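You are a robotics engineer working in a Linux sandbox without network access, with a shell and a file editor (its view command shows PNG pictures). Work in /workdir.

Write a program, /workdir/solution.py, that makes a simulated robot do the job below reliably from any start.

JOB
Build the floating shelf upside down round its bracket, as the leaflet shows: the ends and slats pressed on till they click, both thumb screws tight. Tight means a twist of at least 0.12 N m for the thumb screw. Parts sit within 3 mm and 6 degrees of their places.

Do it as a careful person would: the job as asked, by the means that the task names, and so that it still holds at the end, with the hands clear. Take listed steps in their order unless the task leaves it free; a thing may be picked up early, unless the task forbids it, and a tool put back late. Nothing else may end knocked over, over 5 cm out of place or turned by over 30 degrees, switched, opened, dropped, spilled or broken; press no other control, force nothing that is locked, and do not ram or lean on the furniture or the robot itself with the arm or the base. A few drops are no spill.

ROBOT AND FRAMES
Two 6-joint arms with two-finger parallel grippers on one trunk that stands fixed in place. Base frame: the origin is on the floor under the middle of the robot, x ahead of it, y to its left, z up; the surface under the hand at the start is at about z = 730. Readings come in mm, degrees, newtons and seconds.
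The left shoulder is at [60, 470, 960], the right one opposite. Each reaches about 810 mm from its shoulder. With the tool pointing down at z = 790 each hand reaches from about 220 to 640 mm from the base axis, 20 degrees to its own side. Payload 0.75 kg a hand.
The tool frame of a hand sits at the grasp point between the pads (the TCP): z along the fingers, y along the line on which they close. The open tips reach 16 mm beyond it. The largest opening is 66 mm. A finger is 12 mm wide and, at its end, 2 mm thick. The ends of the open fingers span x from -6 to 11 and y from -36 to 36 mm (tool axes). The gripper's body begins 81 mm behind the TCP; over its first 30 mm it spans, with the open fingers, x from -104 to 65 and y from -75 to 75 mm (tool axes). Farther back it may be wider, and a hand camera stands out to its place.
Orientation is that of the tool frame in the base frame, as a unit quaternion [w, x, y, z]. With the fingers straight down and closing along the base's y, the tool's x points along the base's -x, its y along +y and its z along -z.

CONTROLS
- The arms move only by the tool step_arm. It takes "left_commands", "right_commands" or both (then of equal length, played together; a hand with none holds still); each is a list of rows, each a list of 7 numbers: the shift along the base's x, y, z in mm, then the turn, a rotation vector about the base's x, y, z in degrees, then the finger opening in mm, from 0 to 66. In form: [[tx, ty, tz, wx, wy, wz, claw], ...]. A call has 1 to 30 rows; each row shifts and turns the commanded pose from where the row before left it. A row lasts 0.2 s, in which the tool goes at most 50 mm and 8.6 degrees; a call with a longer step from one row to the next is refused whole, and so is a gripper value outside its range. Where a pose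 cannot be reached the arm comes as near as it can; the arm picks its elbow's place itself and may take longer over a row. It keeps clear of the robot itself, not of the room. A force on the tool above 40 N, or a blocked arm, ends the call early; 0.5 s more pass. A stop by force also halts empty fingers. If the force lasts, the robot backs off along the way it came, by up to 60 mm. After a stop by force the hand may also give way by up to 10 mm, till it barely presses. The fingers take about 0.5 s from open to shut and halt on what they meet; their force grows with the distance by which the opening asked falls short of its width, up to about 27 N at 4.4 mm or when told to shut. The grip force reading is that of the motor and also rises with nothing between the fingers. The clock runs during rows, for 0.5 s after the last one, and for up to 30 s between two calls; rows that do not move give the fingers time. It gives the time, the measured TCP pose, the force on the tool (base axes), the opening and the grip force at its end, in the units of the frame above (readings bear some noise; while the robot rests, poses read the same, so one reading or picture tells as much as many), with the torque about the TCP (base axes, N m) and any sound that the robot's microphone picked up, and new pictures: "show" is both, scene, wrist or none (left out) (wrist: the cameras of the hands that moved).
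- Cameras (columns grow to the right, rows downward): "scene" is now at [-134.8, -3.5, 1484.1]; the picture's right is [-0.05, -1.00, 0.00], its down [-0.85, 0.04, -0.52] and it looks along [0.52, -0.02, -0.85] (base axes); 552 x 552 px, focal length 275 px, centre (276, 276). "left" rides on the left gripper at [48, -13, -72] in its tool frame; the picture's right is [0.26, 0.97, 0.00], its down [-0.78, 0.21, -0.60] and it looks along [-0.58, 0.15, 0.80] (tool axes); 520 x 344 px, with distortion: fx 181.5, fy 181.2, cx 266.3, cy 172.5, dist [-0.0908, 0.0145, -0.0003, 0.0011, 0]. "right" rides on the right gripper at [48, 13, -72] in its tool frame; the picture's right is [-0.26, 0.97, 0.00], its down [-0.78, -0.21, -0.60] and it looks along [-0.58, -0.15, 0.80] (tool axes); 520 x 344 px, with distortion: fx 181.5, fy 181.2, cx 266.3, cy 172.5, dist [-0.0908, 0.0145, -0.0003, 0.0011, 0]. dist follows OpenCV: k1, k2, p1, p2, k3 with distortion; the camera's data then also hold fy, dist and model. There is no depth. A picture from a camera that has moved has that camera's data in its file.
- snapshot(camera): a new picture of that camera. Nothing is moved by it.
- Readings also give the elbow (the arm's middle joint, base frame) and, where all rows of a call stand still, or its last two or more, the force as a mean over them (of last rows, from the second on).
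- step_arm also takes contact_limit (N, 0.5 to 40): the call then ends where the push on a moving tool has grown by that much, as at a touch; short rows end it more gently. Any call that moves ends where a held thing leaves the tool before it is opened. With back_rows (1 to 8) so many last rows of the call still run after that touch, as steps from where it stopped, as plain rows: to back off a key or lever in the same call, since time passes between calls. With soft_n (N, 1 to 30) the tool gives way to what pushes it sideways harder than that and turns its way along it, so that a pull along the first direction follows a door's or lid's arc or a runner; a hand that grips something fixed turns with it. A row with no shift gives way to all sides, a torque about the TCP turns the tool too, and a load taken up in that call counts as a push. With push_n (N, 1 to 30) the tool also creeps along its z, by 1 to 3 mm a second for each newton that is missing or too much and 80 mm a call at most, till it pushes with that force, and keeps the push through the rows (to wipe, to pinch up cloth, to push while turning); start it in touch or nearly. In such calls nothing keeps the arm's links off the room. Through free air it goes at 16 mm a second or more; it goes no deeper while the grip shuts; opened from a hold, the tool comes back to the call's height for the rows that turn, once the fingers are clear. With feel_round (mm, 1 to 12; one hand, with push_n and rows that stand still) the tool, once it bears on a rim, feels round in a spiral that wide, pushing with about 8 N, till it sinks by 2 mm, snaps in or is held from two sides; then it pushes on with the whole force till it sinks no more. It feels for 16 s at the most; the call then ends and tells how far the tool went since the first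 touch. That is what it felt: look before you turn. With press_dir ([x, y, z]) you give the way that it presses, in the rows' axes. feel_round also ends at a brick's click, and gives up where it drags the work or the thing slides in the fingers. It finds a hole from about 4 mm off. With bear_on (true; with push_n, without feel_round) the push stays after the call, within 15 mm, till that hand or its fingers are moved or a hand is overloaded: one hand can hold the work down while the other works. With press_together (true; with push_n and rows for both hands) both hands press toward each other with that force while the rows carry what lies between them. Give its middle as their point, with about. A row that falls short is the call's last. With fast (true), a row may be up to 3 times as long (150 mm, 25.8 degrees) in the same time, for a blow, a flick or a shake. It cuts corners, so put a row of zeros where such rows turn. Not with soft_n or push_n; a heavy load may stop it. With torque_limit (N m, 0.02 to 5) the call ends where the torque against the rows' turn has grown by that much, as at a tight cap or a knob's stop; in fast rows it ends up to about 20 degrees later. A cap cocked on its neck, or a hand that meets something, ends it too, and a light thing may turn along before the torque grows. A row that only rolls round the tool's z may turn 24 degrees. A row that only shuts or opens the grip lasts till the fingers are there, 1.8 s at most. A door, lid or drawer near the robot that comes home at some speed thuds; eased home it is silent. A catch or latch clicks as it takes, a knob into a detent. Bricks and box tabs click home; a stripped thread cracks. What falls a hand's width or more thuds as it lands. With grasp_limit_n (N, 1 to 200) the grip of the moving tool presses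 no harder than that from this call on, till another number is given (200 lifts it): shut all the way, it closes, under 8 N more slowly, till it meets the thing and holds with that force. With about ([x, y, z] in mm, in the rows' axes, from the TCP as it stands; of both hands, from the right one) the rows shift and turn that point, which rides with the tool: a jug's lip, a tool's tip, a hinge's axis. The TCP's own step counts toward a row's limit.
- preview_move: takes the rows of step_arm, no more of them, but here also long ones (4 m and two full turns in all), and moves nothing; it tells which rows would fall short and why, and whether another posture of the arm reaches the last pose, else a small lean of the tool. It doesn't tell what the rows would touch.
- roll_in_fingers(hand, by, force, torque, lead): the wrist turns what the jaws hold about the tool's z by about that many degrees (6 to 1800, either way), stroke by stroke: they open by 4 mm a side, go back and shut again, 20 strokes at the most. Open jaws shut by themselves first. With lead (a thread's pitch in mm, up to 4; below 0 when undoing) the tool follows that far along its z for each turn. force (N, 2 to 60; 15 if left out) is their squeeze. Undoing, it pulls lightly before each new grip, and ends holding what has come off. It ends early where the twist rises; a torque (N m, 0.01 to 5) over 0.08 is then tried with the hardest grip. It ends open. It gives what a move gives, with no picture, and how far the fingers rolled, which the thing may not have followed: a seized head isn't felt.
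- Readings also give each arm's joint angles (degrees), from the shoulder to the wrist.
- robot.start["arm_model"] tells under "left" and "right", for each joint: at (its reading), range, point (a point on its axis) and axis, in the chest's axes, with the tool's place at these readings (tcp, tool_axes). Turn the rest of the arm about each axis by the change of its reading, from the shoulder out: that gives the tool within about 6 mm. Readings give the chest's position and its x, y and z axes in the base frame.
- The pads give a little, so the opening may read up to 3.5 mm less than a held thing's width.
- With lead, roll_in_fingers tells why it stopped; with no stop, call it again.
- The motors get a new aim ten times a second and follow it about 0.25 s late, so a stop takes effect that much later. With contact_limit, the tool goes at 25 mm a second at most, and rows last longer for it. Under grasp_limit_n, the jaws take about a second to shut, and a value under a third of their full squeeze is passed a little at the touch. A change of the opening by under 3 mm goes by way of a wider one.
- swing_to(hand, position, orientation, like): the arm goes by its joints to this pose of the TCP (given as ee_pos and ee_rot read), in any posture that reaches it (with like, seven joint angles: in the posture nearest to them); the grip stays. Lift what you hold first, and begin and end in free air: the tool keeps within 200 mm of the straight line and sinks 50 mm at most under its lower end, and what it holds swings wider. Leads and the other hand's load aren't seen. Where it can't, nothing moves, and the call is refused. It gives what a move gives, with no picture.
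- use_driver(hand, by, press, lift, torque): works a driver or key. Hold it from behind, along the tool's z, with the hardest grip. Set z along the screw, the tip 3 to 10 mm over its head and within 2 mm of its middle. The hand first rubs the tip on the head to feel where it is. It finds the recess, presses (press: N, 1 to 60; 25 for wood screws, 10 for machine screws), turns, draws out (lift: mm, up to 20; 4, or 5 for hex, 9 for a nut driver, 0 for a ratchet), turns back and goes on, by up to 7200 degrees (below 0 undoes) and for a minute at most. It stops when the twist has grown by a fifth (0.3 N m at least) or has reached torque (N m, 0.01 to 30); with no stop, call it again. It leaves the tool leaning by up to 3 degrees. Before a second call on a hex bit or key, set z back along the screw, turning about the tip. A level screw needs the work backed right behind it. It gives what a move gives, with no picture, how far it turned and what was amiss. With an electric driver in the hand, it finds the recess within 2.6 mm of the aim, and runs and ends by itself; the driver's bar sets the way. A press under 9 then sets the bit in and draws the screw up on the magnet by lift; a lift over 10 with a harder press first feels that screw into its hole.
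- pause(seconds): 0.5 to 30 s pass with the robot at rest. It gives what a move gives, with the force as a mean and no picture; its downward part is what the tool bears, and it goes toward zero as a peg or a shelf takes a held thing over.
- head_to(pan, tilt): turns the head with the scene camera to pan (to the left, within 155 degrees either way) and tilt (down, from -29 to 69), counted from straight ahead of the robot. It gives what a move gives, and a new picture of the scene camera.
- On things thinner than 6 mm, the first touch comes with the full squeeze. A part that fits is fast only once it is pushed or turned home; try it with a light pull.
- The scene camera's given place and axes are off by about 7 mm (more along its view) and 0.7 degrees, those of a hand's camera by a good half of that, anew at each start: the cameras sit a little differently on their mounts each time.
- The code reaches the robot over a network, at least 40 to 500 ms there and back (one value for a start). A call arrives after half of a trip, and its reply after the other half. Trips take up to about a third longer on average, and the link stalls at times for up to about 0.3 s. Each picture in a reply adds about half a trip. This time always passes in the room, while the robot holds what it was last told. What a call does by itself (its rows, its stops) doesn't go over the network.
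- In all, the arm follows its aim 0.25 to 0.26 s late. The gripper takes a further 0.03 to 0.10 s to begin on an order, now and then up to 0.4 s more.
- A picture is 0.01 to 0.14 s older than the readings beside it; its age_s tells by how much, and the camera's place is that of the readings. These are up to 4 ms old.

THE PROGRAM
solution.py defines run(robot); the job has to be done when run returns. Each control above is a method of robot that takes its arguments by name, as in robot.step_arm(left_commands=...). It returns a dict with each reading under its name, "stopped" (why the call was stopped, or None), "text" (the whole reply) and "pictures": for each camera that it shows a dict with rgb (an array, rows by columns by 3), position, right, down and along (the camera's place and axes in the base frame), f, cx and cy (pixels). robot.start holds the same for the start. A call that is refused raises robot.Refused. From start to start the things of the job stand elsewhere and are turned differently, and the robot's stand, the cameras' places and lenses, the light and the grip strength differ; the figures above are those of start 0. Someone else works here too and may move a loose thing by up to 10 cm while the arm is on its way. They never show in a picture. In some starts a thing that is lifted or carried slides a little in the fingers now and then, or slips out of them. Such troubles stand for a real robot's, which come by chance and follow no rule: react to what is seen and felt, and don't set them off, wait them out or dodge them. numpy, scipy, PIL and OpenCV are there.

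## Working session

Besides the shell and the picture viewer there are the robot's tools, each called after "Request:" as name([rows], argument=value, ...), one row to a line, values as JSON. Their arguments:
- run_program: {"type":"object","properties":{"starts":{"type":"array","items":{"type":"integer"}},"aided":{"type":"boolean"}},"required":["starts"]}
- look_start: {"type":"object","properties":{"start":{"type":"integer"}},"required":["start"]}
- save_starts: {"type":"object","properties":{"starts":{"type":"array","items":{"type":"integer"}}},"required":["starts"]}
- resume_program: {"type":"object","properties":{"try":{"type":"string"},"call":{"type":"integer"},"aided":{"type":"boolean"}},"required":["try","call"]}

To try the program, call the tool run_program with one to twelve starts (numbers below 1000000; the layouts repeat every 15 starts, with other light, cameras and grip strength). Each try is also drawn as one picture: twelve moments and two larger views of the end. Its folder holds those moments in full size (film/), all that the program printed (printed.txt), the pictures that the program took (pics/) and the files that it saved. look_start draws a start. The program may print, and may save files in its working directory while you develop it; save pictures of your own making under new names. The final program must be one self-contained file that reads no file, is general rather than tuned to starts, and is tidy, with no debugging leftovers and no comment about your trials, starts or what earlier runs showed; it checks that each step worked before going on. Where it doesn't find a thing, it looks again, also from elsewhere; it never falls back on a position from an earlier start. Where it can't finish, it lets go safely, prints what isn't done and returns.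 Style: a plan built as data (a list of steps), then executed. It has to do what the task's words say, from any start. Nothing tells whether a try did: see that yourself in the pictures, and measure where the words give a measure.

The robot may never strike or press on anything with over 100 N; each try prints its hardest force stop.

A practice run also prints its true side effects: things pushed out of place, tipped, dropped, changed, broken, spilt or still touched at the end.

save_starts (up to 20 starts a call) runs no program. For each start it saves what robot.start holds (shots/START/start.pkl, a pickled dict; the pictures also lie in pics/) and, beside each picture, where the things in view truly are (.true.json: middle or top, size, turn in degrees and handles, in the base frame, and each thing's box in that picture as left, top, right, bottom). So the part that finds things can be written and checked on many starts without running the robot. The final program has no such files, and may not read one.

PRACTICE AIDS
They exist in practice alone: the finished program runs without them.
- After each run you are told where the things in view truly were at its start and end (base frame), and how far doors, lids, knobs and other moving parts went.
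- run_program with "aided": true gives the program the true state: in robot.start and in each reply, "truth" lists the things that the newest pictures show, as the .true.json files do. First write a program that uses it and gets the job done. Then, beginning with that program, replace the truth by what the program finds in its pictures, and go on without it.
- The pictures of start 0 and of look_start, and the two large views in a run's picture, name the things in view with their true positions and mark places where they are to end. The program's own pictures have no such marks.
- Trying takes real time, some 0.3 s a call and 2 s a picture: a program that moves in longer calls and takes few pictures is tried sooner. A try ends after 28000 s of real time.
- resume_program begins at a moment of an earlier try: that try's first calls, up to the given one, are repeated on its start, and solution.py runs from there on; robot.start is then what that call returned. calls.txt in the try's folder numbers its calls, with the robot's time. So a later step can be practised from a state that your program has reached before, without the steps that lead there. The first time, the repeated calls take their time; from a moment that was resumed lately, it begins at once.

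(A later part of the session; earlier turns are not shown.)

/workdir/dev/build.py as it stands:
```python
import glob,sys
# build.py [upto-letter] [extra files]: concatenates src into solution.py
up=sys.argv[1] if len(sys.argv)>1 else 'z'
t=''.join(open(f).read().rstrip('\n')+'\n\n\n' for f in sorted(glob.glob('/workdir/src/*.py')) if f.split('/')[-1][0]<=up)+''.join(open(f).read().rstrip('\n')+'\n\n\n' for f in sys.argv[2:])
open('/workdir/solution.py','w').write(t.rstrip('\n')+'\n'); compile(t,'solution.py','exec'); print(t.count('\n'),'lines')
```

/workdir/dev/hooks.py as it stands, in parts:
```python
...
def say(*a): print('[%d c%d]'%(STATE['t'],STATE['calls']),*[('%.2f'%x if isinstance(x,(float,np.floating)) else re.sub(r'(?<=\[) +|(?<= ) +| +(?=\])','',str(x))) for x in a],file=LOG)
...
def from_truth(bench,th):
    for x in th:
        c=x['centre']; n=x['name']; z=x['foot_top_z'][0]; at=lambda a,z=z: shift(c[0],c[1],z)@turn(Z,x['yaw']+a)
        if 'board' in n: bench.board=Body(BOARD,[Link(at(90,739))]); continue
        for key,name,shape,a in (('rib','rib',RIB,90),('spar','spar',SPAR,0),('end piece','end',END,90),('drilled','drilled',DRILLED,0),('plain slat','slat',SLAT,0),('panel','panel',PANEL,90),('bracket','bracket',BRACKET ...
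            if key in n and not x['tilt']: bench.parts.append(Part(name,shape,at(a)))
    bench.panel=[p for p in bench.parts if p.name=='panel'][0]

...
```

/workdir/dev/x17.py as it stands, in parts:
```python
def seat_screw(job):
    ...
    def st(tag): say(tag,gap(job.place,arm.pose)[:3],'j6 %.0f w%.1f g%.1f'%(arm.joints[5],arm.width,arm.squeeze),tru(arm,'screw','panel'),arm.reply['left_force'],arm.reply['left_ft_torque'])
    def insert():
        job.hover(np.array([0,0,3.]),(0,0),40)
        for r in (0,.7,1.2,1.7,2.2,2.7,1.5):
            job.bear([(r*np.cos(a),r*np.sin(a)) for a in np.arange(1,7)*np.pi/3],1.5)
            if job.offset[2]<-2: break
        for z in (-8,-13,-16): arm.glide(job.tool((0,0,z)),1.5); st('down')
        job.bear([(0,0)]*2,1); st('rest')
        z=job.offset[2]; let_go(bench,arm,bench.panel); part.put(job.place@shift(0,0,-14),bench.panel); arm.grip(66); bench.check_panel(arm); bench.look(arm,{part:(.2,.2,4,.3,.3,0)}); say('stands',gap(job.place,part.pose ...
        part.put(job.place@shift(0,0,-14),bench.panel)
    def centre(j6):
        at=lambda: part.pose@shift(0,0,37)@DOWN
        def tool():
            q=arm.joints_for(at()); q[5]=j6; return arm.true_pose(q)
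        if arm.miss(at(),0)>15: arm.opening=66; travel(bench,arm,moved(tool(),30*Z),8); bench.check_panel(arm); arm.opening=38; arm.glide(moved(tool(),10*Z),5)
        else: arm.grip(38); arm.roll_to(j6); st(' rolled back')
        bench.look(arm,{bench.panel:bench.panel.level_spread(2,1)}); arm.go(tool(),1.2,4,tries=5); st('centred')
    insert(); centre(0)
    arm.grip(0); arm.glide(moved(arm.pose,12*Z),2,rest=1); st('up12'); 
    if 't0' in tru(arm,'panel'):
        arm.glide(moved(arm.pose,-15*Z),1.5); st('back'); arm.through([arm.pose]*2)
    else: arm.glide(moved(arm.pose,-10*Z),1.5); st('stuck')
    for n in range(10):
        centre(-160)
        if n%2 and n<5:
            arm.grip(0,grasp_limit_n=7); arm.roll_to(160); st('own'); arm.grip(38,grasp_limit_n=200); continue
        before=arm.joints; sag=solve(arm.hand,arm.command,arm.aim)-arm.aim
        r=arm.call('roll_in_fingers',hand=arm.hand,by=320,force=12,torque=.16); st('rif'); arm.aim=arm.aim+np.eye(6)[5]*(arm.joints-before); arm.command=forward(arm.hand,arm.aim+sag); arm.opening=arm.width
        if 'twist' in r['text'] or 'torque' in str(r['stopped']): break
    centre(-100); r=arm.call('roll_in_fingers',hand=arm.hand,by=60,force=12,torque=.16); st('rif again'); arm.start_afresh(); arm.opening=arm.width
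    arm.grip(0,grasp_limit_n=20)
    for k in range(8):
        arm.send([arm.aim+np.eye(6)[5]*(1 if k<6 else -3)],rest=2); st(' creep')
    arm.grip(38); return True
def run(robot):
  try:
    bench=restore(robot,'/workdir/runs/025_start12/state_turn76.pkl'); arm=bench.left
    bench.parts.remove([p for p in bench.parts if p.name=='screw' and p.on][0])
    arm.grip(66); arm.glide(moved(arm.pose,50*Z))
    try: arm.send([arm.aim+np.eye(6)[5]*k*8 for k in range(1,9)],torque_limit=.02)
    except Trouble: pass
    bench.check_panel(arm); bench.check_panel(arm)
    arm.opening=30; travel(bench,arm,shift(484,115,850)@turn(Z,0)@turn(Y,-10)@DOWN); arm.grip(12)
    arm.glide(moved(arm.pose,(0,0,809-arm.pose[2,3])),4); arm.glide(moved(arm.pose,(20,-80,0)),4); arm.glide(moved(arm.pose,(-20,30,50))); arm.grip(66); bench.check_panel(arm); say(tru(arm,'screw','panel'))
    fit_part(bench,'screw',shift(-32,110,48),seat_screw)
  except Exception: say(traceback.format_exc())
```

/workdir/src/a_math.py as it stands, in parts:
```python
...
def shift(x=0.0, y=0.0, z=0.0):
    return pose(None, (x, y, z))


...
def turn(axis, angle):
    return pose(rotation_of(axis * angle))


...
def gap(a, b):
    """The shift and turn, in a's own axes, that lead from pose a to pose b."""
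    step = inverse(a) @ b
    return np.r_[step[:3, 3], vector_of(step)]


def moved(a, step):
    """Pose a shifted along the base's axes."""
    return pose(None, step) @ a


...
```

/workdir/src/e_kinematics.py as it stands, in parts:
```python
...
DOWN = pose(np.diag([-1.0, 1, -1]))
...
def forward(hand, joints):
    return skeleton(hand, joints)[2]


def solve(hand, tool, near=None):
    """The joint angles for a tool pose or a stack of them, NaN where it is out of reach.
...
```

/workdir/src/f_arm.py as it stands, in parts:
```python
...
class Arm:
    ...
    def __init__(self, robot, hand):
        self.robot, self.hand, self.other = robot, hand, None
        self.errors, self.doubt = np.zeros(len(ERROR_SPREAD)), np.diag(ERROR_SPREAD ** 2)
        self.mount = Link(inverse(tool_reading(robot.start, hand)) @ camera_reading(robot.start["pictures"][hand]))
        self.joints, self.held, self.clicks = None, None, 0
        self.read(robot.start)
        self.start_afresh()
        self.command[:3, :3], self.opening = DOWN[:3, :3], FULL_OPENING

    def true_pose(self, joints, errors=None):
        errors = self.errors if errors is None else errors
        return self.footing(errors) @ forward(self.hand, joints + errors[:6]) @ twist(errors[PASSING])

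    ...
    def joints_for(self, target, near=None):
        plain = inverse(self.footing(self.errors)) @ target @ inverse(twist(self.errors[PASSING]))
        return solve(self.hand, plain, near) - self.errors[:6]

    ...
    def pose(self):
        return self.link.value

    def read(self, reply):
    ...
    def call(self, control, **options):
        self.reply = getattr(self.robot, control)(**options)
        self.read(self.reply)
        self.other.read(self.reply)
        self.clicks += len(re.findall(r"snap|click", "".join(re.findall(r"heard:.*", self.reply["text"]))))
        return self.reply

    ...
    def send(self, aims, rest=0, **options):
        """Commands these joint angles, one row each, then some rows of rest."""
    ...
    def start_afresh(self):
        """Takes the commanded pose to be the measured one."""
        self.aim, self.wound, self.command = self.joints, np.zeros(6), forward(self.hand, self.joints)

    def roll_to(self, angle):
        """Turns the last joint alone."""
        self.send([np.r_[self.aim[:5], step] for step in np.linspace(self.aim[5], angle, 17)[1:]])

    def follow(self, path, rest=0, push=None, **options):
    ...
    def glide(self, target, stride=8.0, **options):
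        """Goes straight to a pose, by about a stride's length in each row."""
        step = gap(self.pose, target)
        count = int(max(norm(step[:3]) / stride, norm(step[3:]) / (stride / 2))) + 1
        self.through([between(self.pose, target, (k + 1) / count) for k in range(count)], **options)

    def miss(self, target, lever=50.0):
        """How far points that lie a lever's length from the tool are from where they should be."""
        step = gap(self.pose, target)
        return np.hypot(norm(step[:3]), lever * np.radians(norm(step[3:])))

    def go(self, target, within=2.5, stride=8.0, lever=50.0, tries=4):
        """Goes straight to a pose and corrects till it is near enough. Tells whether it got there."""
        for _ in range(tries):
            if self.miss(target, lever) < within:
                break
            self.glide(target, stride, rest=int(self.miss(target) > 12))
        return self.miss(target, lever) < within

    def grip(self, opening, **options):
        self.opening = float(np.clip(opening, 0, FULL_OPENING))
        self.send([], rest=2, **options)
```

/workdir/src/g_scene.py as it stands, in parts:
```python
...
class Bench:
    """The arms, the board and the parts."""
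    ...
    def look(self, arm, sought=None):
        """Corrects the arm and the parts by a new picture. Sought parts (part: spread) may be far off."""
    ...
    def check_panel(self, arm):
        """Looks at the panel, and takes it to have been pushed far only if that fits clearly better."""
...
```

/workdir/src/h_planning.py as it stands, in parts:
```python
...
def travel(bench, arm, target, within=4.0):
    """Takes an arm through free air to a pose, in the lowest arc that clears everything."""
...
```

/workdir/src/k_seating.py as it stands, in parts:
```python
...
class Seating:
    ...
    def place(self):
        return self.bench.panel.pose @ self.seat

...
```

Request:
resume_program(try="025_start12", call=291, aided=true)

```text
start 12: the program ran to its end; ended at 609 s after 76 calls; force stops 0; side effects: fs drilled is still touched; picture: runs/029_start12/film.png
truly, at the start (base frame, mm): notched rib middle [370.0, 220.0, 757.0], turned -87.0 degrees; notched rib middle [374.0, 268.0, 757.0], turned -90.0 degrees; notched rib middle [378.0, 316.0, 757.0], turned -93.0 degrees; long spar middle [475.0, 165.0, 755.0], turned 0.0 degrees; wall bracket middle [373.0, -50.0, 754.0], turned -90.0 degrees; shelf end piece middle [515.0, 235.0, 758.0], turned -92.0 degrees; shelf end piece middle [515.0, 295.0, 758.0], turned -88.0 degrees; plain slat middle [475.0, -388.0, 754.0], turned 0.0 degrees; drilled slat middle [475.0, -298.0, 754.0], turned 0.0 degrees; thumb screw middle [500.0, 348.0, 754.0], turned 158.0 degrees; thumb screw middle [576.0, 342.0, 754.0], turned -126.0 degrees; floating shelf parts board middle [475.0, -50.0, 746.0], turned -90.0 degrees; shelf top panel middle [574.0, -50.0, 763.0], turned -90.0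 degrees
truly, at the end (base frame, mm): notched rib middle [370.0, 220.0, 757.0], turned -87.0 degrees; notched rib middle [374.0, 268.0, 757.0], turned -90.0 degrees; notched rib middle [378.0, 316.0, 757.0], turned -93.0 degrees; long spar middle [475.0, 165.0, 755.0], turned 0.0 degrees; wall bracket middle [373.0, -50.0, 754.0], turned -90.0 degrees; shelf end piece middle [501.0, -205.0, 768.0], turned 93.0 degrees; shelf end piece middle [486.0, 120.0, 768.0], turned -87.0 degrees; plain slat middle [522.0, -41.0, 784.0], turned -87.0 degrees; drilled slat middle [466.0, -44.0, 784.0], turned -87.0 degrees; thumb screw middle [498.0, -4.0, 799.0], turned 124.0 degrees; thumb screw middle [460.0, 66.0, 788.0], turned 118.0 degrees; shelf top panel middle [498.0, -42.0, 763.0], turned -87.0 degrees; floating shelf parts board middle [475.0, -50.0, 746.0], turned -90.0 degrees; floating shelf leaflet middle [796.0, 38.0, 863.0], turned -97.0 degrees; round foot middle [570.0, -545.0, 739.0], turned -90.0 degrees; finial collar middle [570.0, -625.0, 735.0], turned -90.0 degrees
```

```bash
cd /workdir; grep -v "  look" runs/029_start12/dev.txt | cut -c1-200 | sed 's/np.float64//g; s/s([45][0-9]*,[-0-9]*,\(799\|80[01]\))y[-0-9]*t9[0-9]//'
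```

```text
[496 c307]  s(576,342,754)y-126t0 p(502,-28,763)y-91t0
[496 c307] PICK screw 0.70 left [1.5 -0.87 37.35 -170.76 45.76 14.94]
[523 c328] hover [0. 0. 3.] [0.49 0.18 4.1]
[525 c329]  bear ((0.0), (-0.0)) 1.50 [-0.47 -0.52 0.83 -0.25 -0.11 -0.15] s(469,83,804)y179t1
[527 c330]  bear ((0.7), (-1.7145055188062944e-16)) 1.50 [-0.62 -0.42 -2.56 -0.38 -0.19 -0.03] s(470,83,801)y179t1
[528 c331] down [3.58 -1.5 27.34] j6 -14 w21.4 g26.2 s(469,83,795)y179t1 p(502,-27,763)y-90t0 [1.1, -1.6, 2.7] [0.2, 0.14, 0.02]
[529 c332] down [3.51 -1.49 23.52] j6 -13 w21.4 g26.1 s(469,83,791)y179t1 p(502,-27,763)y-90t0 [0.3, -1.9, 2.2] [0.23, 0.15, 0.01]
[530 c333] down [3.93 -1.77 21.2] j6 -14 w21.4 g25.6 s(469,83,789)y179t0 p(501,-27,763)y-90t0 [-2.6, 1.2, 6.9] [0.27, 0.06, -0.04]
[532 c334]  bear (0, 0) 1 [-1.08 -0.45 -15.19 -0.01 -0.18 0.02] s(469,83,789)y179t0
[532 c334] rest [3.63 -1.57 21.21] j6 -13 w21.4 g26.0 s(469,83,789)y179t0 p(501,-27,763)y-90t0 [-9.8, 9.1, 3.3] [-0.08, -0.17, -0.09]
[536 c339] stands [-0.03 -0.04 -13.74 0.17 -0.02 -0.] s(470,83,789)y179t0
[544 c345] centred [-0.45 0.26 22.54] j6 0 w37.9 g0.1  s(470,83,789)y179t0 p(501,-27,763)y-90t0 [-9.2, 8.1, 1.6] [0.01, -0.07, 0.01]
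[547 c347] up12 [-0.44 0.61 30.58] j6 0 w21.4 g26.2  s(470,84,797)y179t0 p(501,-27,763)y-90t0 [8.2, -8.0, -3.1] [0.1, 0.15, 0.01]
[550 c348] back [-0.6 -0.1 22.14] j6 0 w21.4 g25.5  s(469,84,788)y179t0 p(501,-26,763)y-90t0 [-0.7, 1.8, 13.0] [0.29, 0.37, -0.02]
[556 c351]  rolled back [0.34 -1.39 18.19] j6 -160 w38.2 g0.1  s(469,84,789)y179t0 p(501,-26,763)y-90t0 [-9.3, 8.5, 0.7] [-0.13, -0.15, -0.01]
[560 c356] centred [0.32 -0.94 22.7] j6 -160 w38.2 g0.0  s(469,84,789)y179t0 p(501,-26,763)y-90t0 [11.3, -11.0, -3.5] [0.21, 0.15, 0.01]
[592 c357]  >> roll_in_fingers the arm has no room for the strokes fingers rolled: 313.0 | strokes: 5 | stopped: the arm has no room for the strokes
[592 c357] rif [3. 0.43 17.76] j6 175 w22.0 g12.7  s(468,83,789)y-131t0 p(500,-27,763)y-90t0 [3.9, -3.3, 3.1] [0.11, 0.3, 0.04]
[598 c359]  rolled back [2.54 1.55 23.55] j6 -159 w38.4 g0.1  s(463,81,789)y-130t0 p(498,-28,763)y-88t0 [-6.5, 7.2, 2.2] [-0.07, -0.11, -0.02]
[603 c365] centred [2.39 0.01 18.03] j6 -160 w38.4 g0.1  s(462,81,789)y-130t0 p(498,-28,763)y-88t0 [-7.6, 6.9, -0.5] [-0.18, -0.14, -0.04]
[609 c367]  >> step_arm stopped in row 13 (left hand): the held thing left the tool; the commanded pose is now the measured one stopped in row 13 (left hand): the held thing left the tool; the command
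[609 c367] Traceback (most recent call last):
 File "solution.py", line 1482, in run
 fit_part(bench,'screw',shift(-32,110,48),seat_screw)
 ~~~~~~~~^^^^^^^^^^^^^^^^^^^^^^^^^^^^^^^^^^^^^^^^^^^^
 File "solution.py", line 1417, in fit_part
 if how(Seating(bench,arm,s)): return
 ~~~^^^^^^^^^^^^^^^^^^^^^^
 File "solution.py", line 1463, in seat_screw
 arm.grip(0,grasp_limit_n=7); arm.roll_to(160); st('own'); arm.grip(38,grasp_limit_n=200); continue
 ~~~~~~~~~~~^^^^^
 File "solution.py", line 687, in roll_to
 self.send([np.r_[self.aim[:5], step] for step in np.linspace(self.aim[5], angle, 17)[1:]])
 ~~~~~~~~~^^^^^^^^^^^^^^^^^^^^^^^^^^^^^^^^^^^^^^^^^^^^^^^^^^^^^^^^^^^^^^^^^^^^^^^^^^^^^^^^^
 File "solution.py", line 679, in send
 raise Trouble(f"the {self.hand} arm was stopped: {self.reply['stopped']}")
<run_path>.Trouble: the left arm was stopped: stopped in row 13 (left hand): the held thing left the tool; the commanded pose is now the measured one
```

```bash
cd /workdir && python - <<'EOF'
p='/workdir/src/f_arm.py'; t=open(p).read()
t=t.replace('''    def roll_to(self''','''    def pin_command(self):
        """In free air, makes the commanded pose exactly what it is thought to be."""
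        x, y, z, w = Rotation.from_matrix(self.command[:3, :3]).as_quat()
        self.call("swing_to", hand=self.hand, position=self.command[:3, 3].tolist(), orientation=[w, x, y, z],
                  like=list(self.reply[self.hand + "_joint angles"]))

    def roll_to(self''')
t=t.replace("        self.read(robot.start)\n        self.start_afresh()","        self.reply = robot.start\n        self.read(robot.start)\n        self.start_afresh()")
open(p,'w').write(t)
p='/workdir/dev/x17.py'; t=open(p).read()
t=t.replace('''    try: arm.send([arm.aim+np.eye(6)[5]*k*8 for k in range(1,9)],torque_limit=.02)
    except Trouble: pass
''','''    say(arm.joints); arm.pin_command(); say(arm.joints,gap(arm.command,forward('left',arm.joints)))
''')
a=t.index("    arm.grip(0); arm.glide(moved(arm.pose,12*Z)"); b=t.index("    arm.grip(0,grasp_limit_n=20)")
t=t[:a]+'''    for n in range(8):
        centre(-160)
        arm.grip(0,grasp_limit_n=7)
        try: arm.roll_to(160)
        except Trouble: pass
        st('own'); arm.grip(38,grasp_limit_n=200)
    for n in range(3):
        centre(-160); before=arm.joints; sag=solve(arm.hand,arm.command,arm.aim)-arm.aim
        r=arm.call('roll_in_fingers',hand=arm.hand,by=200,force=12,torque=.16); st('rif'); arm.aim=arm.aim+np.eye(6)[5]*(arm.joints-before); arm.command=forward(arm.hand,arm.aim+sag); arm.opening=arm.width
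'''+t[b:]
t=t.replace("insert(); centre(0)","insert()").replace("shift(0,0,37)@DOWN","shift(0,0,38.5)@DOWN").replace("arm.go(tool(),1.2,4,tries=5)","arm.go(tool(),1.8,4,tries=4)")
open(p,'w').write(t)
EOF
python dev/build.py k dev/hooks.py dev/common.py dev/x13.py dev/x17.py
```

```text
1488 lines
```

Request:
resume_program(try="025_start12", call=291, aided=true)

```text
start 12: the program ran to its end; ended at 714 s after 146 calls; force stops 0; side effects: none; picture: runs/030_start12/film.png
truly, at the start (base frame, mm): notched rib middle [370.0, 220.0, 757.0], turned -87.0 degrees; notched rib middle [374.0, 268.0, 757.0], turned -90.0 degrees; notched rib middle [378.0, 316.0, 757.0], turned -93.0 degrees; long spar middle [475.0, 165.0, 755.0], turned 0.0 degrees; wall bracket middle [373.0, -50.0, 754.0], turned -90.0 degrees; shelf end piece middle [515.0, 235.0, 758.0], turned -92.0 degrees; shelf end piece middle [515.0, 295.0, 758.0], turned -88.0 degrees; plain slat middle [475.0, -388.0, 754.0], turned 0.0 degrees; drilled slat middle [475.0, -298.0, 754.0], turned 0.0 degrees; thumb screw middle [500.0, 348.0, 754.0], turned 158.0 degrees; thumb screw middle [576.0, 342.0, 754.0], turned -126.0 degrees; floating shelf parts board middle [475.0, -50.0, 746.0], turned -90.0 degrees; shelf top panel middle [574.0, -50.0, 763.0], turned -90.0 degrees
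truly, at the end (base frame, mm): notched rib middle [370.0, 220.0, 757.0], turned -87.0 degrees; notched rib middle [374.0, 268.0, 757.0], turned -90.0 degrees; notched rib middle [378.0, 316.0, 757.0], turned -93.0 degrees; long spar middle [475.0, 185.0, 755.0], turned 1.0 degrees; wall bracket middle [368.0, -49.0, 754.0], turned -88.0 degrees; shelf end piece middle [499.0, -159.0, 768.0], turned 98.0 degrees; shelf end piece middle [458.0, 164.0, 768.0], turned -83.0 degrees; plain slat middle [506.0, 6.0, 784.0], turned -83.0 degrees; drilled slat middle [451.0, -1.0, 784.0], turned -83.0 degrees; thumb screw middle [436.0, 108.0, 785.0], turned -137.0 degrees; shelf top panel middle [482.0, 3.0, 763.0], turned -83.0 degrees; floating shelf parts board middle [475.0, -50.0, 746.0], turned -90.0 degrees; floating shelf leaflet middle [796.0, 38.0, 863.0], turned -97.0 degrees; round foot middle [570.0, -545.0, 739.0], turned -90.0 degrees; finial collar middle [570.0, -625.0, 735.0], turned -90.0 degrees; ball bead middle [570.0, -715.0, 744.0], turned -90.0 degrees
```

```bash
cd /workdir; grep -v "  look" runs/030_start12/dev.txt | cut -c1-200 | sed 's/np.float64//g; s/s([45][0-9]*,[-0-9]*,\(799\|80[01]\))y[-0-9]*t9[0-9]//'
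```

```text
[474 c295] [-43.95 48.31 54.61 -0.6 76.01 3.22]
[475 c296] [-43.89 48.2 54.78 -0.68 76.16 3.3] [4.61 0.01 24.68 0.16 2.42 -0.01]
[493 c307]  s(576,342,754)y-126t0 p(502,-28,763)y-91t0
[493 c307] PICK screw 0.70 left [1.5 -0.87 37.35 -170.76 45.76 14.94]
[518 c326] hover [0. 0. 3.] [-0.75 0.38 2.01]
[520 c327]  bear ((0.0), (-0.0)) 1.50 [-0.81 0.23 -1. -0.25 -0.22 -0.17] s(469,82,803)y-179t1
[522 c328]  bear ((0.7), (-1.7145055188062944e-16)) 1.50 [0.29 0.51 -4.12 0.01 -0.18 -0.08] s(470,82,799)y-179t1
[523 c329] down [3.53 -2.25 28.11] j6 -12 w21.2 g25.5 s(470,83,795)y-179t1 p(502,-28,763)y-91t0 [1.0, -1.0, 2.8] [0.16, 0.13, 0.01]
[524 c330] down [3.1 -1.87 23.51] j6 -13 w21.2 g25.8 s(470,82,790)y-179t1 p(502,-28,763)y-90t0 [1.1, -0.5, 2.8] [0.17, 0.22, 0.03]
[525 c331] down [3.3 -1.97 21.8] j6 -13 w21.2 g26.0 s(470,82,789)y-179t0 p(502,-28,763)y-90t0 [-3.6, 3.1, 5.1] [0.05, 0.25, -0.02]
[527 c332]  bear (0, 0) 1 [0.19 -0.02 -15.02 0.12 0.14 0.02] s(470,82,789)y-179t0
[527 c332] rest [3.3 -1.97 21.9] j6 -13 w21.2 g26.3 s(470,82,789)y-179t0 p(502,-28,763)y-90t0 [-9.4, 9.2, 3.8] [-0.19, -0.13, 0.0]
[532 c337] stands [0.16 0.15 -13.88 -0.12 0.38 -0.] s(470,82,789)y-179t0
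[542 c342] centred [1.42 -0.73 23.19] j6 -160 w37.8 g0.1  s(470,82,789)y-179t0 p(502,-28,763)y-90t0 [-3.4, 3.4, 2.7] [0.2, 0.19, 0.0]
[548 c344] own [2.43 -1.04 19.62] j6 159 w22.2 g4.9  s(469,83,788)y-134t0 p(501,-27,763)y-90t0 [-7.1, 8.2, 0.9] [-0.13, -0.17, 0.02]
[554 c347]  rolled back [2.03 -0.24 18.59] j6 -159 w38.1 g0.1  s(469,83,788)y-135t0 p(501,-27,763)y-90t0 [3.0, -1.8, 1.0] [0.15, 0.16, 0.01]
[558 c351] centred [0.32 0.29 23.49] j6 -160 w38.1 g0.1  s(469,83,788)y-135t0 p(501,-27,763)y-90t0 [4.7, -5.3, -3.5] [0.14, 0.21, 0.05]
[564 c353]  >> step_arm stopped in row 16 (left hand): the held thing left the tool; the commanded pose is now the measured one stopped in row 16 (left hand): the held thing left the tool; the command
[564 c353] own [-5.85 -1.69 30.18] j6 109 w4.2 g0.1  s(463,78,787)y17t0 p(498,-31,763)y-88t0 [-0.8, 0.7, -0.8] [-0.17, -0.13, 0.07]
[570 c356]  rolled back [-5.15 -1.81 31.31] j6 -159 w37.7 g0.4  s(463,78,787)y49t0 p(498,-31,763)y-88t0 [6.7, -4.5, 6.3] [0.08, 0.3, -0.12]
[575 c361] centred [1.05 -0.5 23.16] j6 -160 w37.5 g0.0  s(463,78,787)y49t0 p(498,-31,763)y-88t0 [10.1, -10.8, -3.0] [0.14, 0.18, 0.04]
[580 c363]  >> step_arm stopped in row 8 (left hand): the held thing left the tool; the commanded pose is now the measured one stopped in row 8 (left hand): the held thing left the tool; the commanded
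[580 c363] own [0.38 -0.19 33.27] j6 -53 w12.1 g0.1  s(461,78,787)y-15t0 p(497,-31,763)y-88t0 [3.0, -2.6, 1.0] [0.15, 0.11, -0.03]
[586 c366]  rolled back [-0.98 0.78 40.91] j6 -161 w38.3 g0.1  s(461,78,787)y-15t0 p(497,-31,763)y-88t0 [-9.2, 9.2, 0.4] [-0.13, -0.2, -0.06]
[592 c371] centred [0.92 -1.73 20.66] j6 -160 w38.3 g0.1  s(461,78,787)y-15t0 p(497,-31,763)y-88t0 [10.4, -10.1, -2.3] [0.19, 0.16, 0.01]
[598 c373]  >> step_arm stopped in row 13 (left hand): the held thing left the tool; the commanded pose is now the measured one stopped in row 13 (left hand): the held thing left the tool; the command
[598 c373] own [-1.09 2.34 35.94] j6 55 w8.6 g0.0  s(459,78,787)y174t0 p(496,-31,763)y-88t0 [4.4, -4.6, 0.3] [0.16, 0.13, -0.02]
[604 c376]  rolled back [-0.16 3.02 41.84] j6 -160 w38.3 g0.1  s(459,78,787)y174t0 p(496,-31,763)y-88t0 [-9.0, 8.6, 0.2] [-0.12, -0.2, -0.05]
[610 c381] centred [0.14 -1.49 20.26] j6 -160 w38.3 g0.0  s(459,78,787)y174t0 p(496,-31,763)y-88t0 [10.8, -9.7, -3.4] [0.11, 0.22, -0.01]
[616 c383] own [0.95 -1.16 29.59] j6 160 w21.9 g6.9 s(506,-11,806)y125t95 s(460,78,795)y-143t2 p(496,-30,769)y-88t2 [-7.6, 6.0, -4.1] [-0.16, -0.19, 0.03]
[622 c386]  rolled back [-1.89 2.3 41.19] j6 -159 w38.0 g0.0 s(663,-82,742)y119t96 s(460,80,786)y-143t0 p(496,-29,763)y-88t0 [2.4, -2.5, 1.6] [0.16, 0.09, -0.05]
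[626 c390] centred [-1.17 -0.29 25.68] j6 -160 w38.0 g0.1 s(460,80,786)y-143t0 p(496,-29,763)y-88t0 [-0.9, 1.2, 2.0] [-0.07, 0.0, 0.02]
[633 c392] own [2.84 -0.24 17.92] j6 160 w22.0 g6.7 s(457,80,785)y-96t0 p(494,-29,763)y-88t0 [-7.9, 7.3, 0.0] [-0.08, -0.14, 0.0]
[639 c395]  rolled back [1.71 4.33 24.23] j6 -159 w37.9 g0.5 s(469,95,785)y-68t0 p(500,-15,763)y-90t0 [1.0, -3.0, 3.9] [0.07, -0.03, -0.12]
[644 c400] centred [-1.06 -0.8 25.14] j6 -160 w37.7 g0.1 s(467,99,785)y-68t0 p(499,-11,763)y-90t0 [1.2, -1.4, 2.4] [0.14, 0.13, 0.02]
[651 c402] own [1.21 -1.39 21.62] j6 160 w0.0 g20.6 s(468,100,785)y-82t0 p(499,-10,763)y-90t0 [-8.5, 7.6, 0.6] [-0.12, -0.18, -0.01]
[657 c405]  rolled back [1.17 -1.04 21.51] j6 -159 w38.1 g0.0 s(436,108,785)y-137t0 p(482,3,763)y-83t0 [2.2, -1.0, 2.0] [0.21, 0.12, -0.01]
[661 c410] centred [-1.4 0.59 24.96] j6 -160 w38.1 g0.1 s(436,108,785)y-137t0 p(482,3,763)y-83t0 [-0.8, 1.5, -3.6] [-0.2, -0.13, -0.02]
[668 c412] own [-3.16 2.81 37.13] j6 160 w0.0 g3.2 s(436,108,785)y-137t0 p(482,3,763)y-83t0 [-2.3, 1.7, -0.9] [-0.02, -0.01, 0.02]
[675 c415]  rolled back [-5.32 5.07 46.04] j6 -159 w38.2 g0.0 s(436,108,785)y-137t0 p(482,3,763)y-83t0 [3.3, -3.5, 1.7] [0.2, 0.15, 0.0]
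[677 c417] centred [0.55 -1.21 24.55] j6 -160 w38.2 g0.1 s(436,108,785)y-137t0 p(482,3,763)y-83t0 [-5.4, 5.8, 1.9] [-0.19, -0.11, 0.0]
[681 c418]  >> roll_in_fingers the jaws are shut, and hold nothing fingers rolled: 0.0 | strokes: 0 | stopped: the jaws are shut, and hold nothing
[681 c418] rif [0.95 -1.4 24.15] j6 -160 w0.0 g16.3 s(436,108,785)y-137t0 p(482,3,763)y-83t0 [-3.7, 2.8, 1.4] [-0.03, -0.04, -0.01]
[686 c420]  rolled back [1.05 -1.61 23.06] j6 -160 w38.2 g0.0 s(436,108,785)y-137t0 p(482,3,763)y-83t0 [-4.7, 5.1, 1.3] [-0.1, -0.08, -0.03]
[688 c422] centred [-0.19 0.79 26.11] j6 -160 w38.2 g0.1 s(436,108,785)y-137t0 p(482,3,763)y-83t0 [-9.4, 8.1, 1.5] [-0.18, -0.18, -0.01]
[691 c423]  >> roll_in_fingers the jaws are shut, and hold nothing fingers rolled: 0.0 | strokes: 0 | stopped: the jaws are shut, and hold nothing
[691 c423] rif [-0.99 0.85 26.13] j6 -160 w0.1 g15.8 s(436,108,785)y-137t0 p(482,3,763)y-83t0 [-7.6, 8.0, 0.0] [-0.14, -0.18, -0.01]
[697 c425]  rolled back [-1.2 1.14 25.92] j6 -160 w38.1 g0.1 s(436,108,785)y-137t0 p(482,3,763)y-83t0 [-5.7, 5.9, 0.9] [-0.07, -0.13, 0.0]
[697 c426] centred [-0.27 0.14 25.86] j6 -160 w38.1 g0.1 s(436,108,785)y-137t0 p(482,3,763)y-83t0 [-5.7, 5.9, 0.9] [-0.07, -0.13, 0.0]
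[701 c427]  >> roll_in_fingers the jaws are shut, and hold nothing fingers rolled: 0.0 | strokes: 0 | stopped: the jaws are shut, and hold nothing
[701 c427] rif [0.55 -0.31 25.08] j6 -160 w0.0 g15.6 s(436,108,785)y-137t0 p(482,3,763)y-83t0 [-6.4, 6.4, 0.1] [-0.12, -0.12, 0.01]
[704 c429]  creep [0.23 0.18 24.56] j6 -159 w0.0 g15.1 s(436,108,785)y-137t0 p(482,3,763)y-83t0 [3.0, -2.8, 1.1] [0.23, 0.14, 0.02]
[705 c430]  creep [0.47 -0.71 23.28] j6 -159 w0.0 g15.6 s(436,108,785)y-137t0 p(482,3,763)y-83t0 [3.2, -3.5, 1.7] [0.12, 0.21, 0.01]
[706 c431]  creep [0.48 -0.6 23.06] j6 -157 w0.0 g15.1 s(436,108,785)y-137t0 p(482,3,763)y-83t0 [-0.9, 1.0, 1.0] [0.17, 0.06, 0.0]
[707 c432]  creep [1.2 -1.17 21.37] j6 -156 w0.0 g15.3 s(436,108,785)y-137t0 p(482,3,763)y-83t0 [-2.2, 1.7, -0.6] [0.02, 0.0, -0.01]
[709 c433]  creep [1.2 -1.06 21.36] j6 -156 w0.0 g15.4 s(436,108,785)y-137t0 p(482,3,763)y-83t0 [-2.0, 1.7, 1.2] [0.06, -0.01, 0.03]
[710 c434]  creep [1.21 -0.96 21.36] j6 -154 w0.0 g15.5 s(436,108,785)y-137t0 p(482,3,763)y-83t0 [-1.4, 0.8, 0.7] [0.07, -0.03, 0.05]
[711 c435]  creep [1.6 -0.45 22.55] j6 -157 w0.0 g14.7 s(436,108,785)y-137t0 p(482,3,763)y-83t0 [-0.1, 1.4, 1.4] [0.12, 0.11, -0.01]
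[713 c436]  creep [1.61 -0.46 22.43] j6 -160 w0.0 g15.2 s(436,108,785)y-137t0 p(482,3,763)y-83t0 [-0.7, 1.0, 0.6] [0.02, 0.15, -0.02]
```

```bash
cd /workdir && cat > dev/x18.py <<'EOF'
def run(robot):
  try:
    bench=Bench(robot); arm=bench.left; from_truth(bench,robot.start['truth'])
    T=shift(460,90,900)@DOWN; travel(bench,arm,T); arm.pin_command()
    def st(tag): m=forward('left',arm.joints); say(tag,m[:3,3],'cmd-meas',(arm.command-m)[:3,3],solve('left',arm.command,arm.joints)-arm.joints)
    def rows(angle,step,wiggle=0):
        n=int(abs(angle)/step); ax=arm.command[:3,2]; R=[[0,0,wiggle*(-1)**k,*map(float,ax*angle/n),66] for k in range(n)]
        for k in range(0,n,30): arm.call('step_arm',left_commands=R[k:k+30])
        arm.command=arm.command@turn(Z,angle); arm.aim=arm.aim+np.eye(6)[5]*angle
    def to(d):
        q=arm.joints_for(T); q[5]=arm.joints[5]; P=arm.true_pose(q); arm.glide(moved(P,d*Z),6); arm.glide(P,3); st('from %d'%d)
    rows(-160-arm.joints[5],20); st('wound')
    to(-25); rows(320,20); st(' fast'); rows(-320,20); st(' fast')
    to(-25); rows(320,8); st(' slow'); rows(-320,20,.3); st(' wiggle')
    to(25); rows(320,20); st(' fast'); rows(-320,20); st(' fast')
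    for d in (-25,25):
      for share in (0.0,6.0):
        to(d); m=forward('left',arm.joints); goal=pose(arm.command[:3,:3],m[:3,3]+share*Z); step=(goal-arm.command)[:3,3]
        arm.call('step_arm',left_commands=[[*map(float,step.round(1)),0,0,0,66]]); arm.command=goal; arm.aim=arm.joints; st(' centred %d'%share); rows(320,20); st(' fast'); rows(-320,20); st(' fast')
  except Exception: say(traceback.format_exc())
EOF
python dev/build.py k dev/hooks.py dev/common.py dev/x18.py
```

```text
1431 lines
```

Request:
run_program(starts=[12], aided=true)

```text
start 12: the program ran to its end; ended at 96 s after 37 calls; force stops 0; side effects: none; picture: runs/031_start12/film.png
truly, at the start (base frame, mm): notched rib middle [370.0, 220.0, 757.0], turned -87.0 degrees; notched rib middle [374.0, 268.0, 757.0], turned -90.0 degrees; notched rib middle [378.0, 316.0, 757.0], turned -93.0 degrees; long spar middle [475.0, 165.0, 755.0], turned 0.0 degrees; wall bracket middle [373.0, -50.0, 754.0], turned -90.0 degrees; shelf end piece middle [515.0, 235.0, 758.0], turned -92.0 degrees; shelf end piece middle [515.0, 295.0, 758.0], turned -88.0 degrees; plain slat middle [475.0, -388.0, 754.0], turned 0.0 degrees; drilled slat middle [475.0, -298.0, 754.0], turned 0.0 degrees; thumb screw middle [500.0, 348.0, 754.0], turned 158.0 degrees; thumb screw middle [576.0, 342.0, 754.0], turned -126.0 degrees; floating shelf parts board middle [475.0, -50.0, 746.0], turned -90.0 degrees; shelf top panel middle [574.0, -50.0, 763.0], turned -90.0 degrees
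truly, at the end (base frame, mm): notched rib middle [370.0, 220.0, 757.0], turned -87.0 degrees; notched rib middle [374.0, 268.0, 757.0], turned -90.0 degrees; notched rib middle [378.0, 316.0, 757.0], turned -93.0 degrees; long spar middle [475.0, 165.0, 755.0], turned 0.0 degrees; wall bracket middle [373.0, -50.0, 754.0], turned -90.0 degrees; shelf end piece middle [515.0, 235.0, 758.0], turned -92.0 degrees; shelf end piece middle [515.0, 295.0, 758.0], turned -88.0 degrees; plain slat middle [475.0, -388.0, 754.0], turned 0.0 degrees; drilled slat middle [475.0, -298.0, 754.0], turned 0.0 degrees; thumb screw middle [500.0, 348.0, 754.0], turned 158.0 degrees; thumb screw middle [576.0, 342.0, 754.0], turned -126.0 degrees; floating shelf parts board middle [475.0, -50.0, 746.0], turned -90.0 degrees; shelf top panel middle [574.0, -50.0, 763.0], turned -90.0 degrees; floating shelf leaflet middle [796.0, 38.0, 863.0], turned -97.0 degrees
```

```bash
cd /workdir && cat runs/031_start12/dev.txt | cut -c1-200
```

```text
[6 c4] wound [461.3 87.2 897.2] cmd-meas [1.2 -2.4 7.9] [-0.07 -0.44 -0.69 -0.07 0.19 -0.7]
[10 c6] from -25 [460.1 88.7 892.5] cmd-meas [3.7 -1.8 33.3] [0.18 -3.27 -0.3 -0.14 0.05 0.03]
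[14 c7]  fast [460.3 89.2 897.4] cmd-meas [3.5 -2.3 28.4] [0.07 -2.64 -0.53 0.02 0.05 0.52]
[18 c8]  fast [461. 89.1 899.9] cmd-meas [2.8 -2.2 25.9] [0.01 -2.39 -0.51 0.06 0.12 -0.73]
[22 c10] from -25 [460.6 89.2 900.4] cmd-meas [2.1 -2.8 29.4] [-0.08 -2.59 -0.83 0.05 0.52 -0.11]
[31 c12]  slow [460. 88.3 905.2] cmd-meas [2.7 -1.9 24.6] [0.04 -2.45 -0.16 0.02 -0.23 0.24]
[35 c13]  wiggle [461.2 88.2 906.7] cmd-meas [1.5 -1.8 23.1] [-0.02 -2.28 -0.19 -0.03 0.02 -0.71]
[39 c15] from 25 [460.3 89.7 905.] cmd-meas [1.2 0.3 1.9] [0.04 -0.39 0.36 0.19 -0.5 -0.06]
[43 c16]  fast [459.3 91.2 896.7] cmd-meas [2.2 -1.2 10.2] [0.06 -0.73 -0.62 0.02 0.23 0.44]
[47 c17]  fast [459.6 91.5 895.9] cmd-meas [1.9 -1.5 11.] [0.05 -0.68 -0.86 -0.07 0.5 -0.7]
[51 c19] from -25 [459.4 90.6 896.4] cmd-meas [3. -3.7 31.6] [-0. -2.96 -0.57 -0.17 -0. -0.03]
[51 c20]  centred 0 [454.5 95.5 868.3] cmd-meas [4.9 -4.9 28.1] [0.05 -2.62 -0.59 -0.2 -0.21 0.15]
[55 c21]  fast [456.5 92.9 873.4] cmd-meas [2.9 -2.3 23.] [0.04 -2.37 -0.05 -0.01 -0.1 0.66]
[59 c22]  fast [455.6 94.4 871.1] cmd-meas [3.8 -3.8 25.3] [0.02 -2.23 -0.76 -0.09 0.29 -0.32]
[62 c24] from -25 [460.9 89.1 903.4] cmd-meas [1.3 -2.3 7.7] [-0.05 -0.14 -1.22 -0.09 0.69 0.05]
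[63 c25]  centred 6 [459.6 90.3 899.3] cmd-meas [1.3 -1.2 10.1] [0.04 -1.04 -0.02 -0.1 -0.19 0.14]
[67 c26]  fast [458.9 90.4 898.2] cmd-meas [2. -1.3 11.2] [-0. -1.08 -0.14 0.13 -0.2 -0.09]
[71 c27]  fast [459.3 90.8 897.9] cmd-meas [1.6 -1.7 11.5] [0.02 -1.03 -0.3 -0.08 -0.03 -0.8]
[75 c29] from 25 [459.7 89.8 900.9] cmd-meas [1. 0.3 3.6] [0.12 -0.44 0.12 -0.07 -0.16 -0.04]
[76 c30]  centred 0 [459.6 90.1 896.3] cmd-meas [0.1 -0.3 4.6] [0.01 -0.55 0.13 -0.07 -0.06 -0.15]
[79 c31]  fast [458.3 92. 888.3] cmd-meas [1.4 -2.2 12.6] [-0.05 -0.84 -0.86 -0.04 0.58 0.43]
[83 c32]  fast [458.3 90.7 891.5] cmd-meas [1.4 -0.9 9.4] [0.06 -1.02 0.08 -0.07 -0.23 -0.92]
[87 c34] from 25 [458.9 91.5 896.9] cmd-meas [2.4 -2.1 23.3] [-0.02 -2.59 0.31 0.09 -0.6 -0.3]
[88 c35]  centred 6 [456.2 94. 877.4] cmd-meas [2.7 -2.5 25.5] [-0.05 -3.06 0.73 0.15 -0.89 -0.44]
[92 c36]  fast [455.4 95. 875.3] cmd-meas [3.5 -3.5 27.6] [-0.02 -2.53 -0.66 0.02 0.3 0.36]
[96 c37]  fast [455.5 95. 877.] cmd-meas [3.4 -3.5 25.9] [-0.01 -2.47 -0.44 -0.02 0.02 -0.69]
```

```bash
cd /workdir
python - <<'EOF'
p='/workdir/src/f_arm.py'; t=open(p).read()
t=t.replace('''    def roll_to(self, angle):
        """Turns the last joint alone."""
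        self.send([np.r_[self.aim[:5], step] for step in np.linspace(self.aim[5], angle, 17)[1:]])
''','''    def relax(self):
        """Eases each joint into the middle of its play, where the shaking of a roll does not move it."""
        self.send(list(np.linspace(self.aim, self.joints, 7)[1:]))

    def roll_to(self, angle, stride=20.0, **options):
        """Turns the last joint alone."""
        angles = np.linspace(self.aim[5], angle, int(abs(angle - self.aim[5]) / stride) + 2)[1:]
        self.send([np.r_[self.aim[:5], each] for each in angles], **options)
''')
open(p,'w').write(t)
p='/workdir/dev/x17.py'; t=open(p).read()
a=t.index("    def centre(j6)"); b=t.index("def run(robot)")
t=t[:a]+'''    def tool(j6):
        q=arm.joints_for(job.place@shift(0,0,depth[0]+38)@DOWN); q[5]=j6; return arm.true_pose(q)
    depth=[-14]
    def centre():
        bench.check_panel(arm); bench.look(arm,{part:(0,0,1,0,0,0)}); depth[0]=gap(job.place,part.pose)[2]; T=tool(arm.joints[5]); say('depth',depth[0])
        if arm.miss(T,0)>2.2: arm.go(T,1.5,3,lever=0,tries=4); arm.relax()
        st('centred')
    insert()
    arm.opening=66; travel(bench,arm,moved(tool(-160),30*Z),8); bench.check_panel(arm); arm.opening=42; arm.glide(moved(tool(-160),8*Z),4)
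    for n in range(9):
        centre()
        arm.grip(0,grasp_limit_n=7)
        try: arm.roll_to(160)
        except Trouble: pass
        st('own'); done=abs(arm.reply['left_ft_torque'][2])>.13
        arm.grip(42); arm.roll_to(-160)
        if done: break
    centre()
    for g in (7,10,13,16):
        arm.grip(0,grasp_limit_n=g); st('grip')
        for k in range(3): arm.roll_to(arm.aim[5]+15,3); st(' tighten')
    arm.grip(42,grasp_limit_n=200); return True
'''+t[b:]
open(p,'w').write(t)
EOF
python dev/build.py k dev/hooks.py dev/common.py dev/x13.py dev/x17.py
```

```text
1494 lines
```

Request:
resume_program(try="025_start12", call=291, aided=true)

```text
start 12: the program ran to its end; ended at 724 s after 146 calls; force stops 0; side effects: none; picture: runs/032_start12/film.png
truly, at the start (base frame, mm): notched rib middle [370.0, 220.0, 757.0], turned -87.0 degrees; notched rib middle [374.0, 268.0, 757.0], turned -90.0 degrees; notched rib middle [378.0, 316.0, 757.0], turned -93.0 degrees; long spar middle [475.0, 165.0, 755.0], turned 0.0 degrees; wall bracket middle [373.0, -50.0, 754.0], turned -90.0 degrees; shelf end piece middle [515.0, 235.0, 758.0], turned -92.0 degrees; shelf end piece middle [515.0, 295.0, 758.0], turned -88.0 degrees; plain slat middle [475.0, -388.0, 754.0], turned 0.0 degrees; drilled slat middle [475.0, -298.0, 754.0], turned 0.0 degrees; thumb screw middle [500.0, 348.0, 754.0], turned 158.0 degrees; thumb screw middle [576.0, 342.0, 754.0], turned -126.0 degrees; floating shelf parts board middle [475.0, -50.0, 746.0], turned -90.0 degrees; shelf top panel middle [574.0, -50.0, 763.0], turned -90.0 degrees
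truly, at the end (base frame, mm): notched rib middle [370.0, 220.0, 757.0], turned -87.0 degrees; notched rib middle [374.0, 268.0, 757.0], turned -90.0 degrees; notched rib middle [378.0, 316.0, 757.0], turned -93.0 degrees; long spar middle [475.0, 165.0, 755.0], turned 0.0 degrees; wall bracket middle [373.0, -50.0, 754.0], turned -90.0 degrees; shelf end piece middle [494.0, -204.0, 768.0], turned 85.0 degrees; shelf end piece middle [521.0, 120.0, 768.0], turned -95.0 degrees; plain slat middle [535.0, -44.0, 784.0], turned -95.0 degrees; drilled slat middle [479.0, -40.0, 784.0], turned -95.0 degrees; thumb screw middle [520.0, -20.0, 799.0], turned 115.0 degrees; thumb screw middle [489.0, 70.0, 783.0], turned -62.0 degrees; shelf top panel middle [511.0, -42.0, 763.0], turned -95.0 degrees; floating shelf parts board middle [475.0, -50.0, 746.0], turned -90.0 degrees; floating shelf leaflet middle [796.0, 38.0, 863.0], turned -97.0 degrees; round foot middle [570.0, -545.0, 739.0], turned -90.0 degrees; finial collar middle [570.0, -625.0, 735.0], turned -90.0 degrees
```

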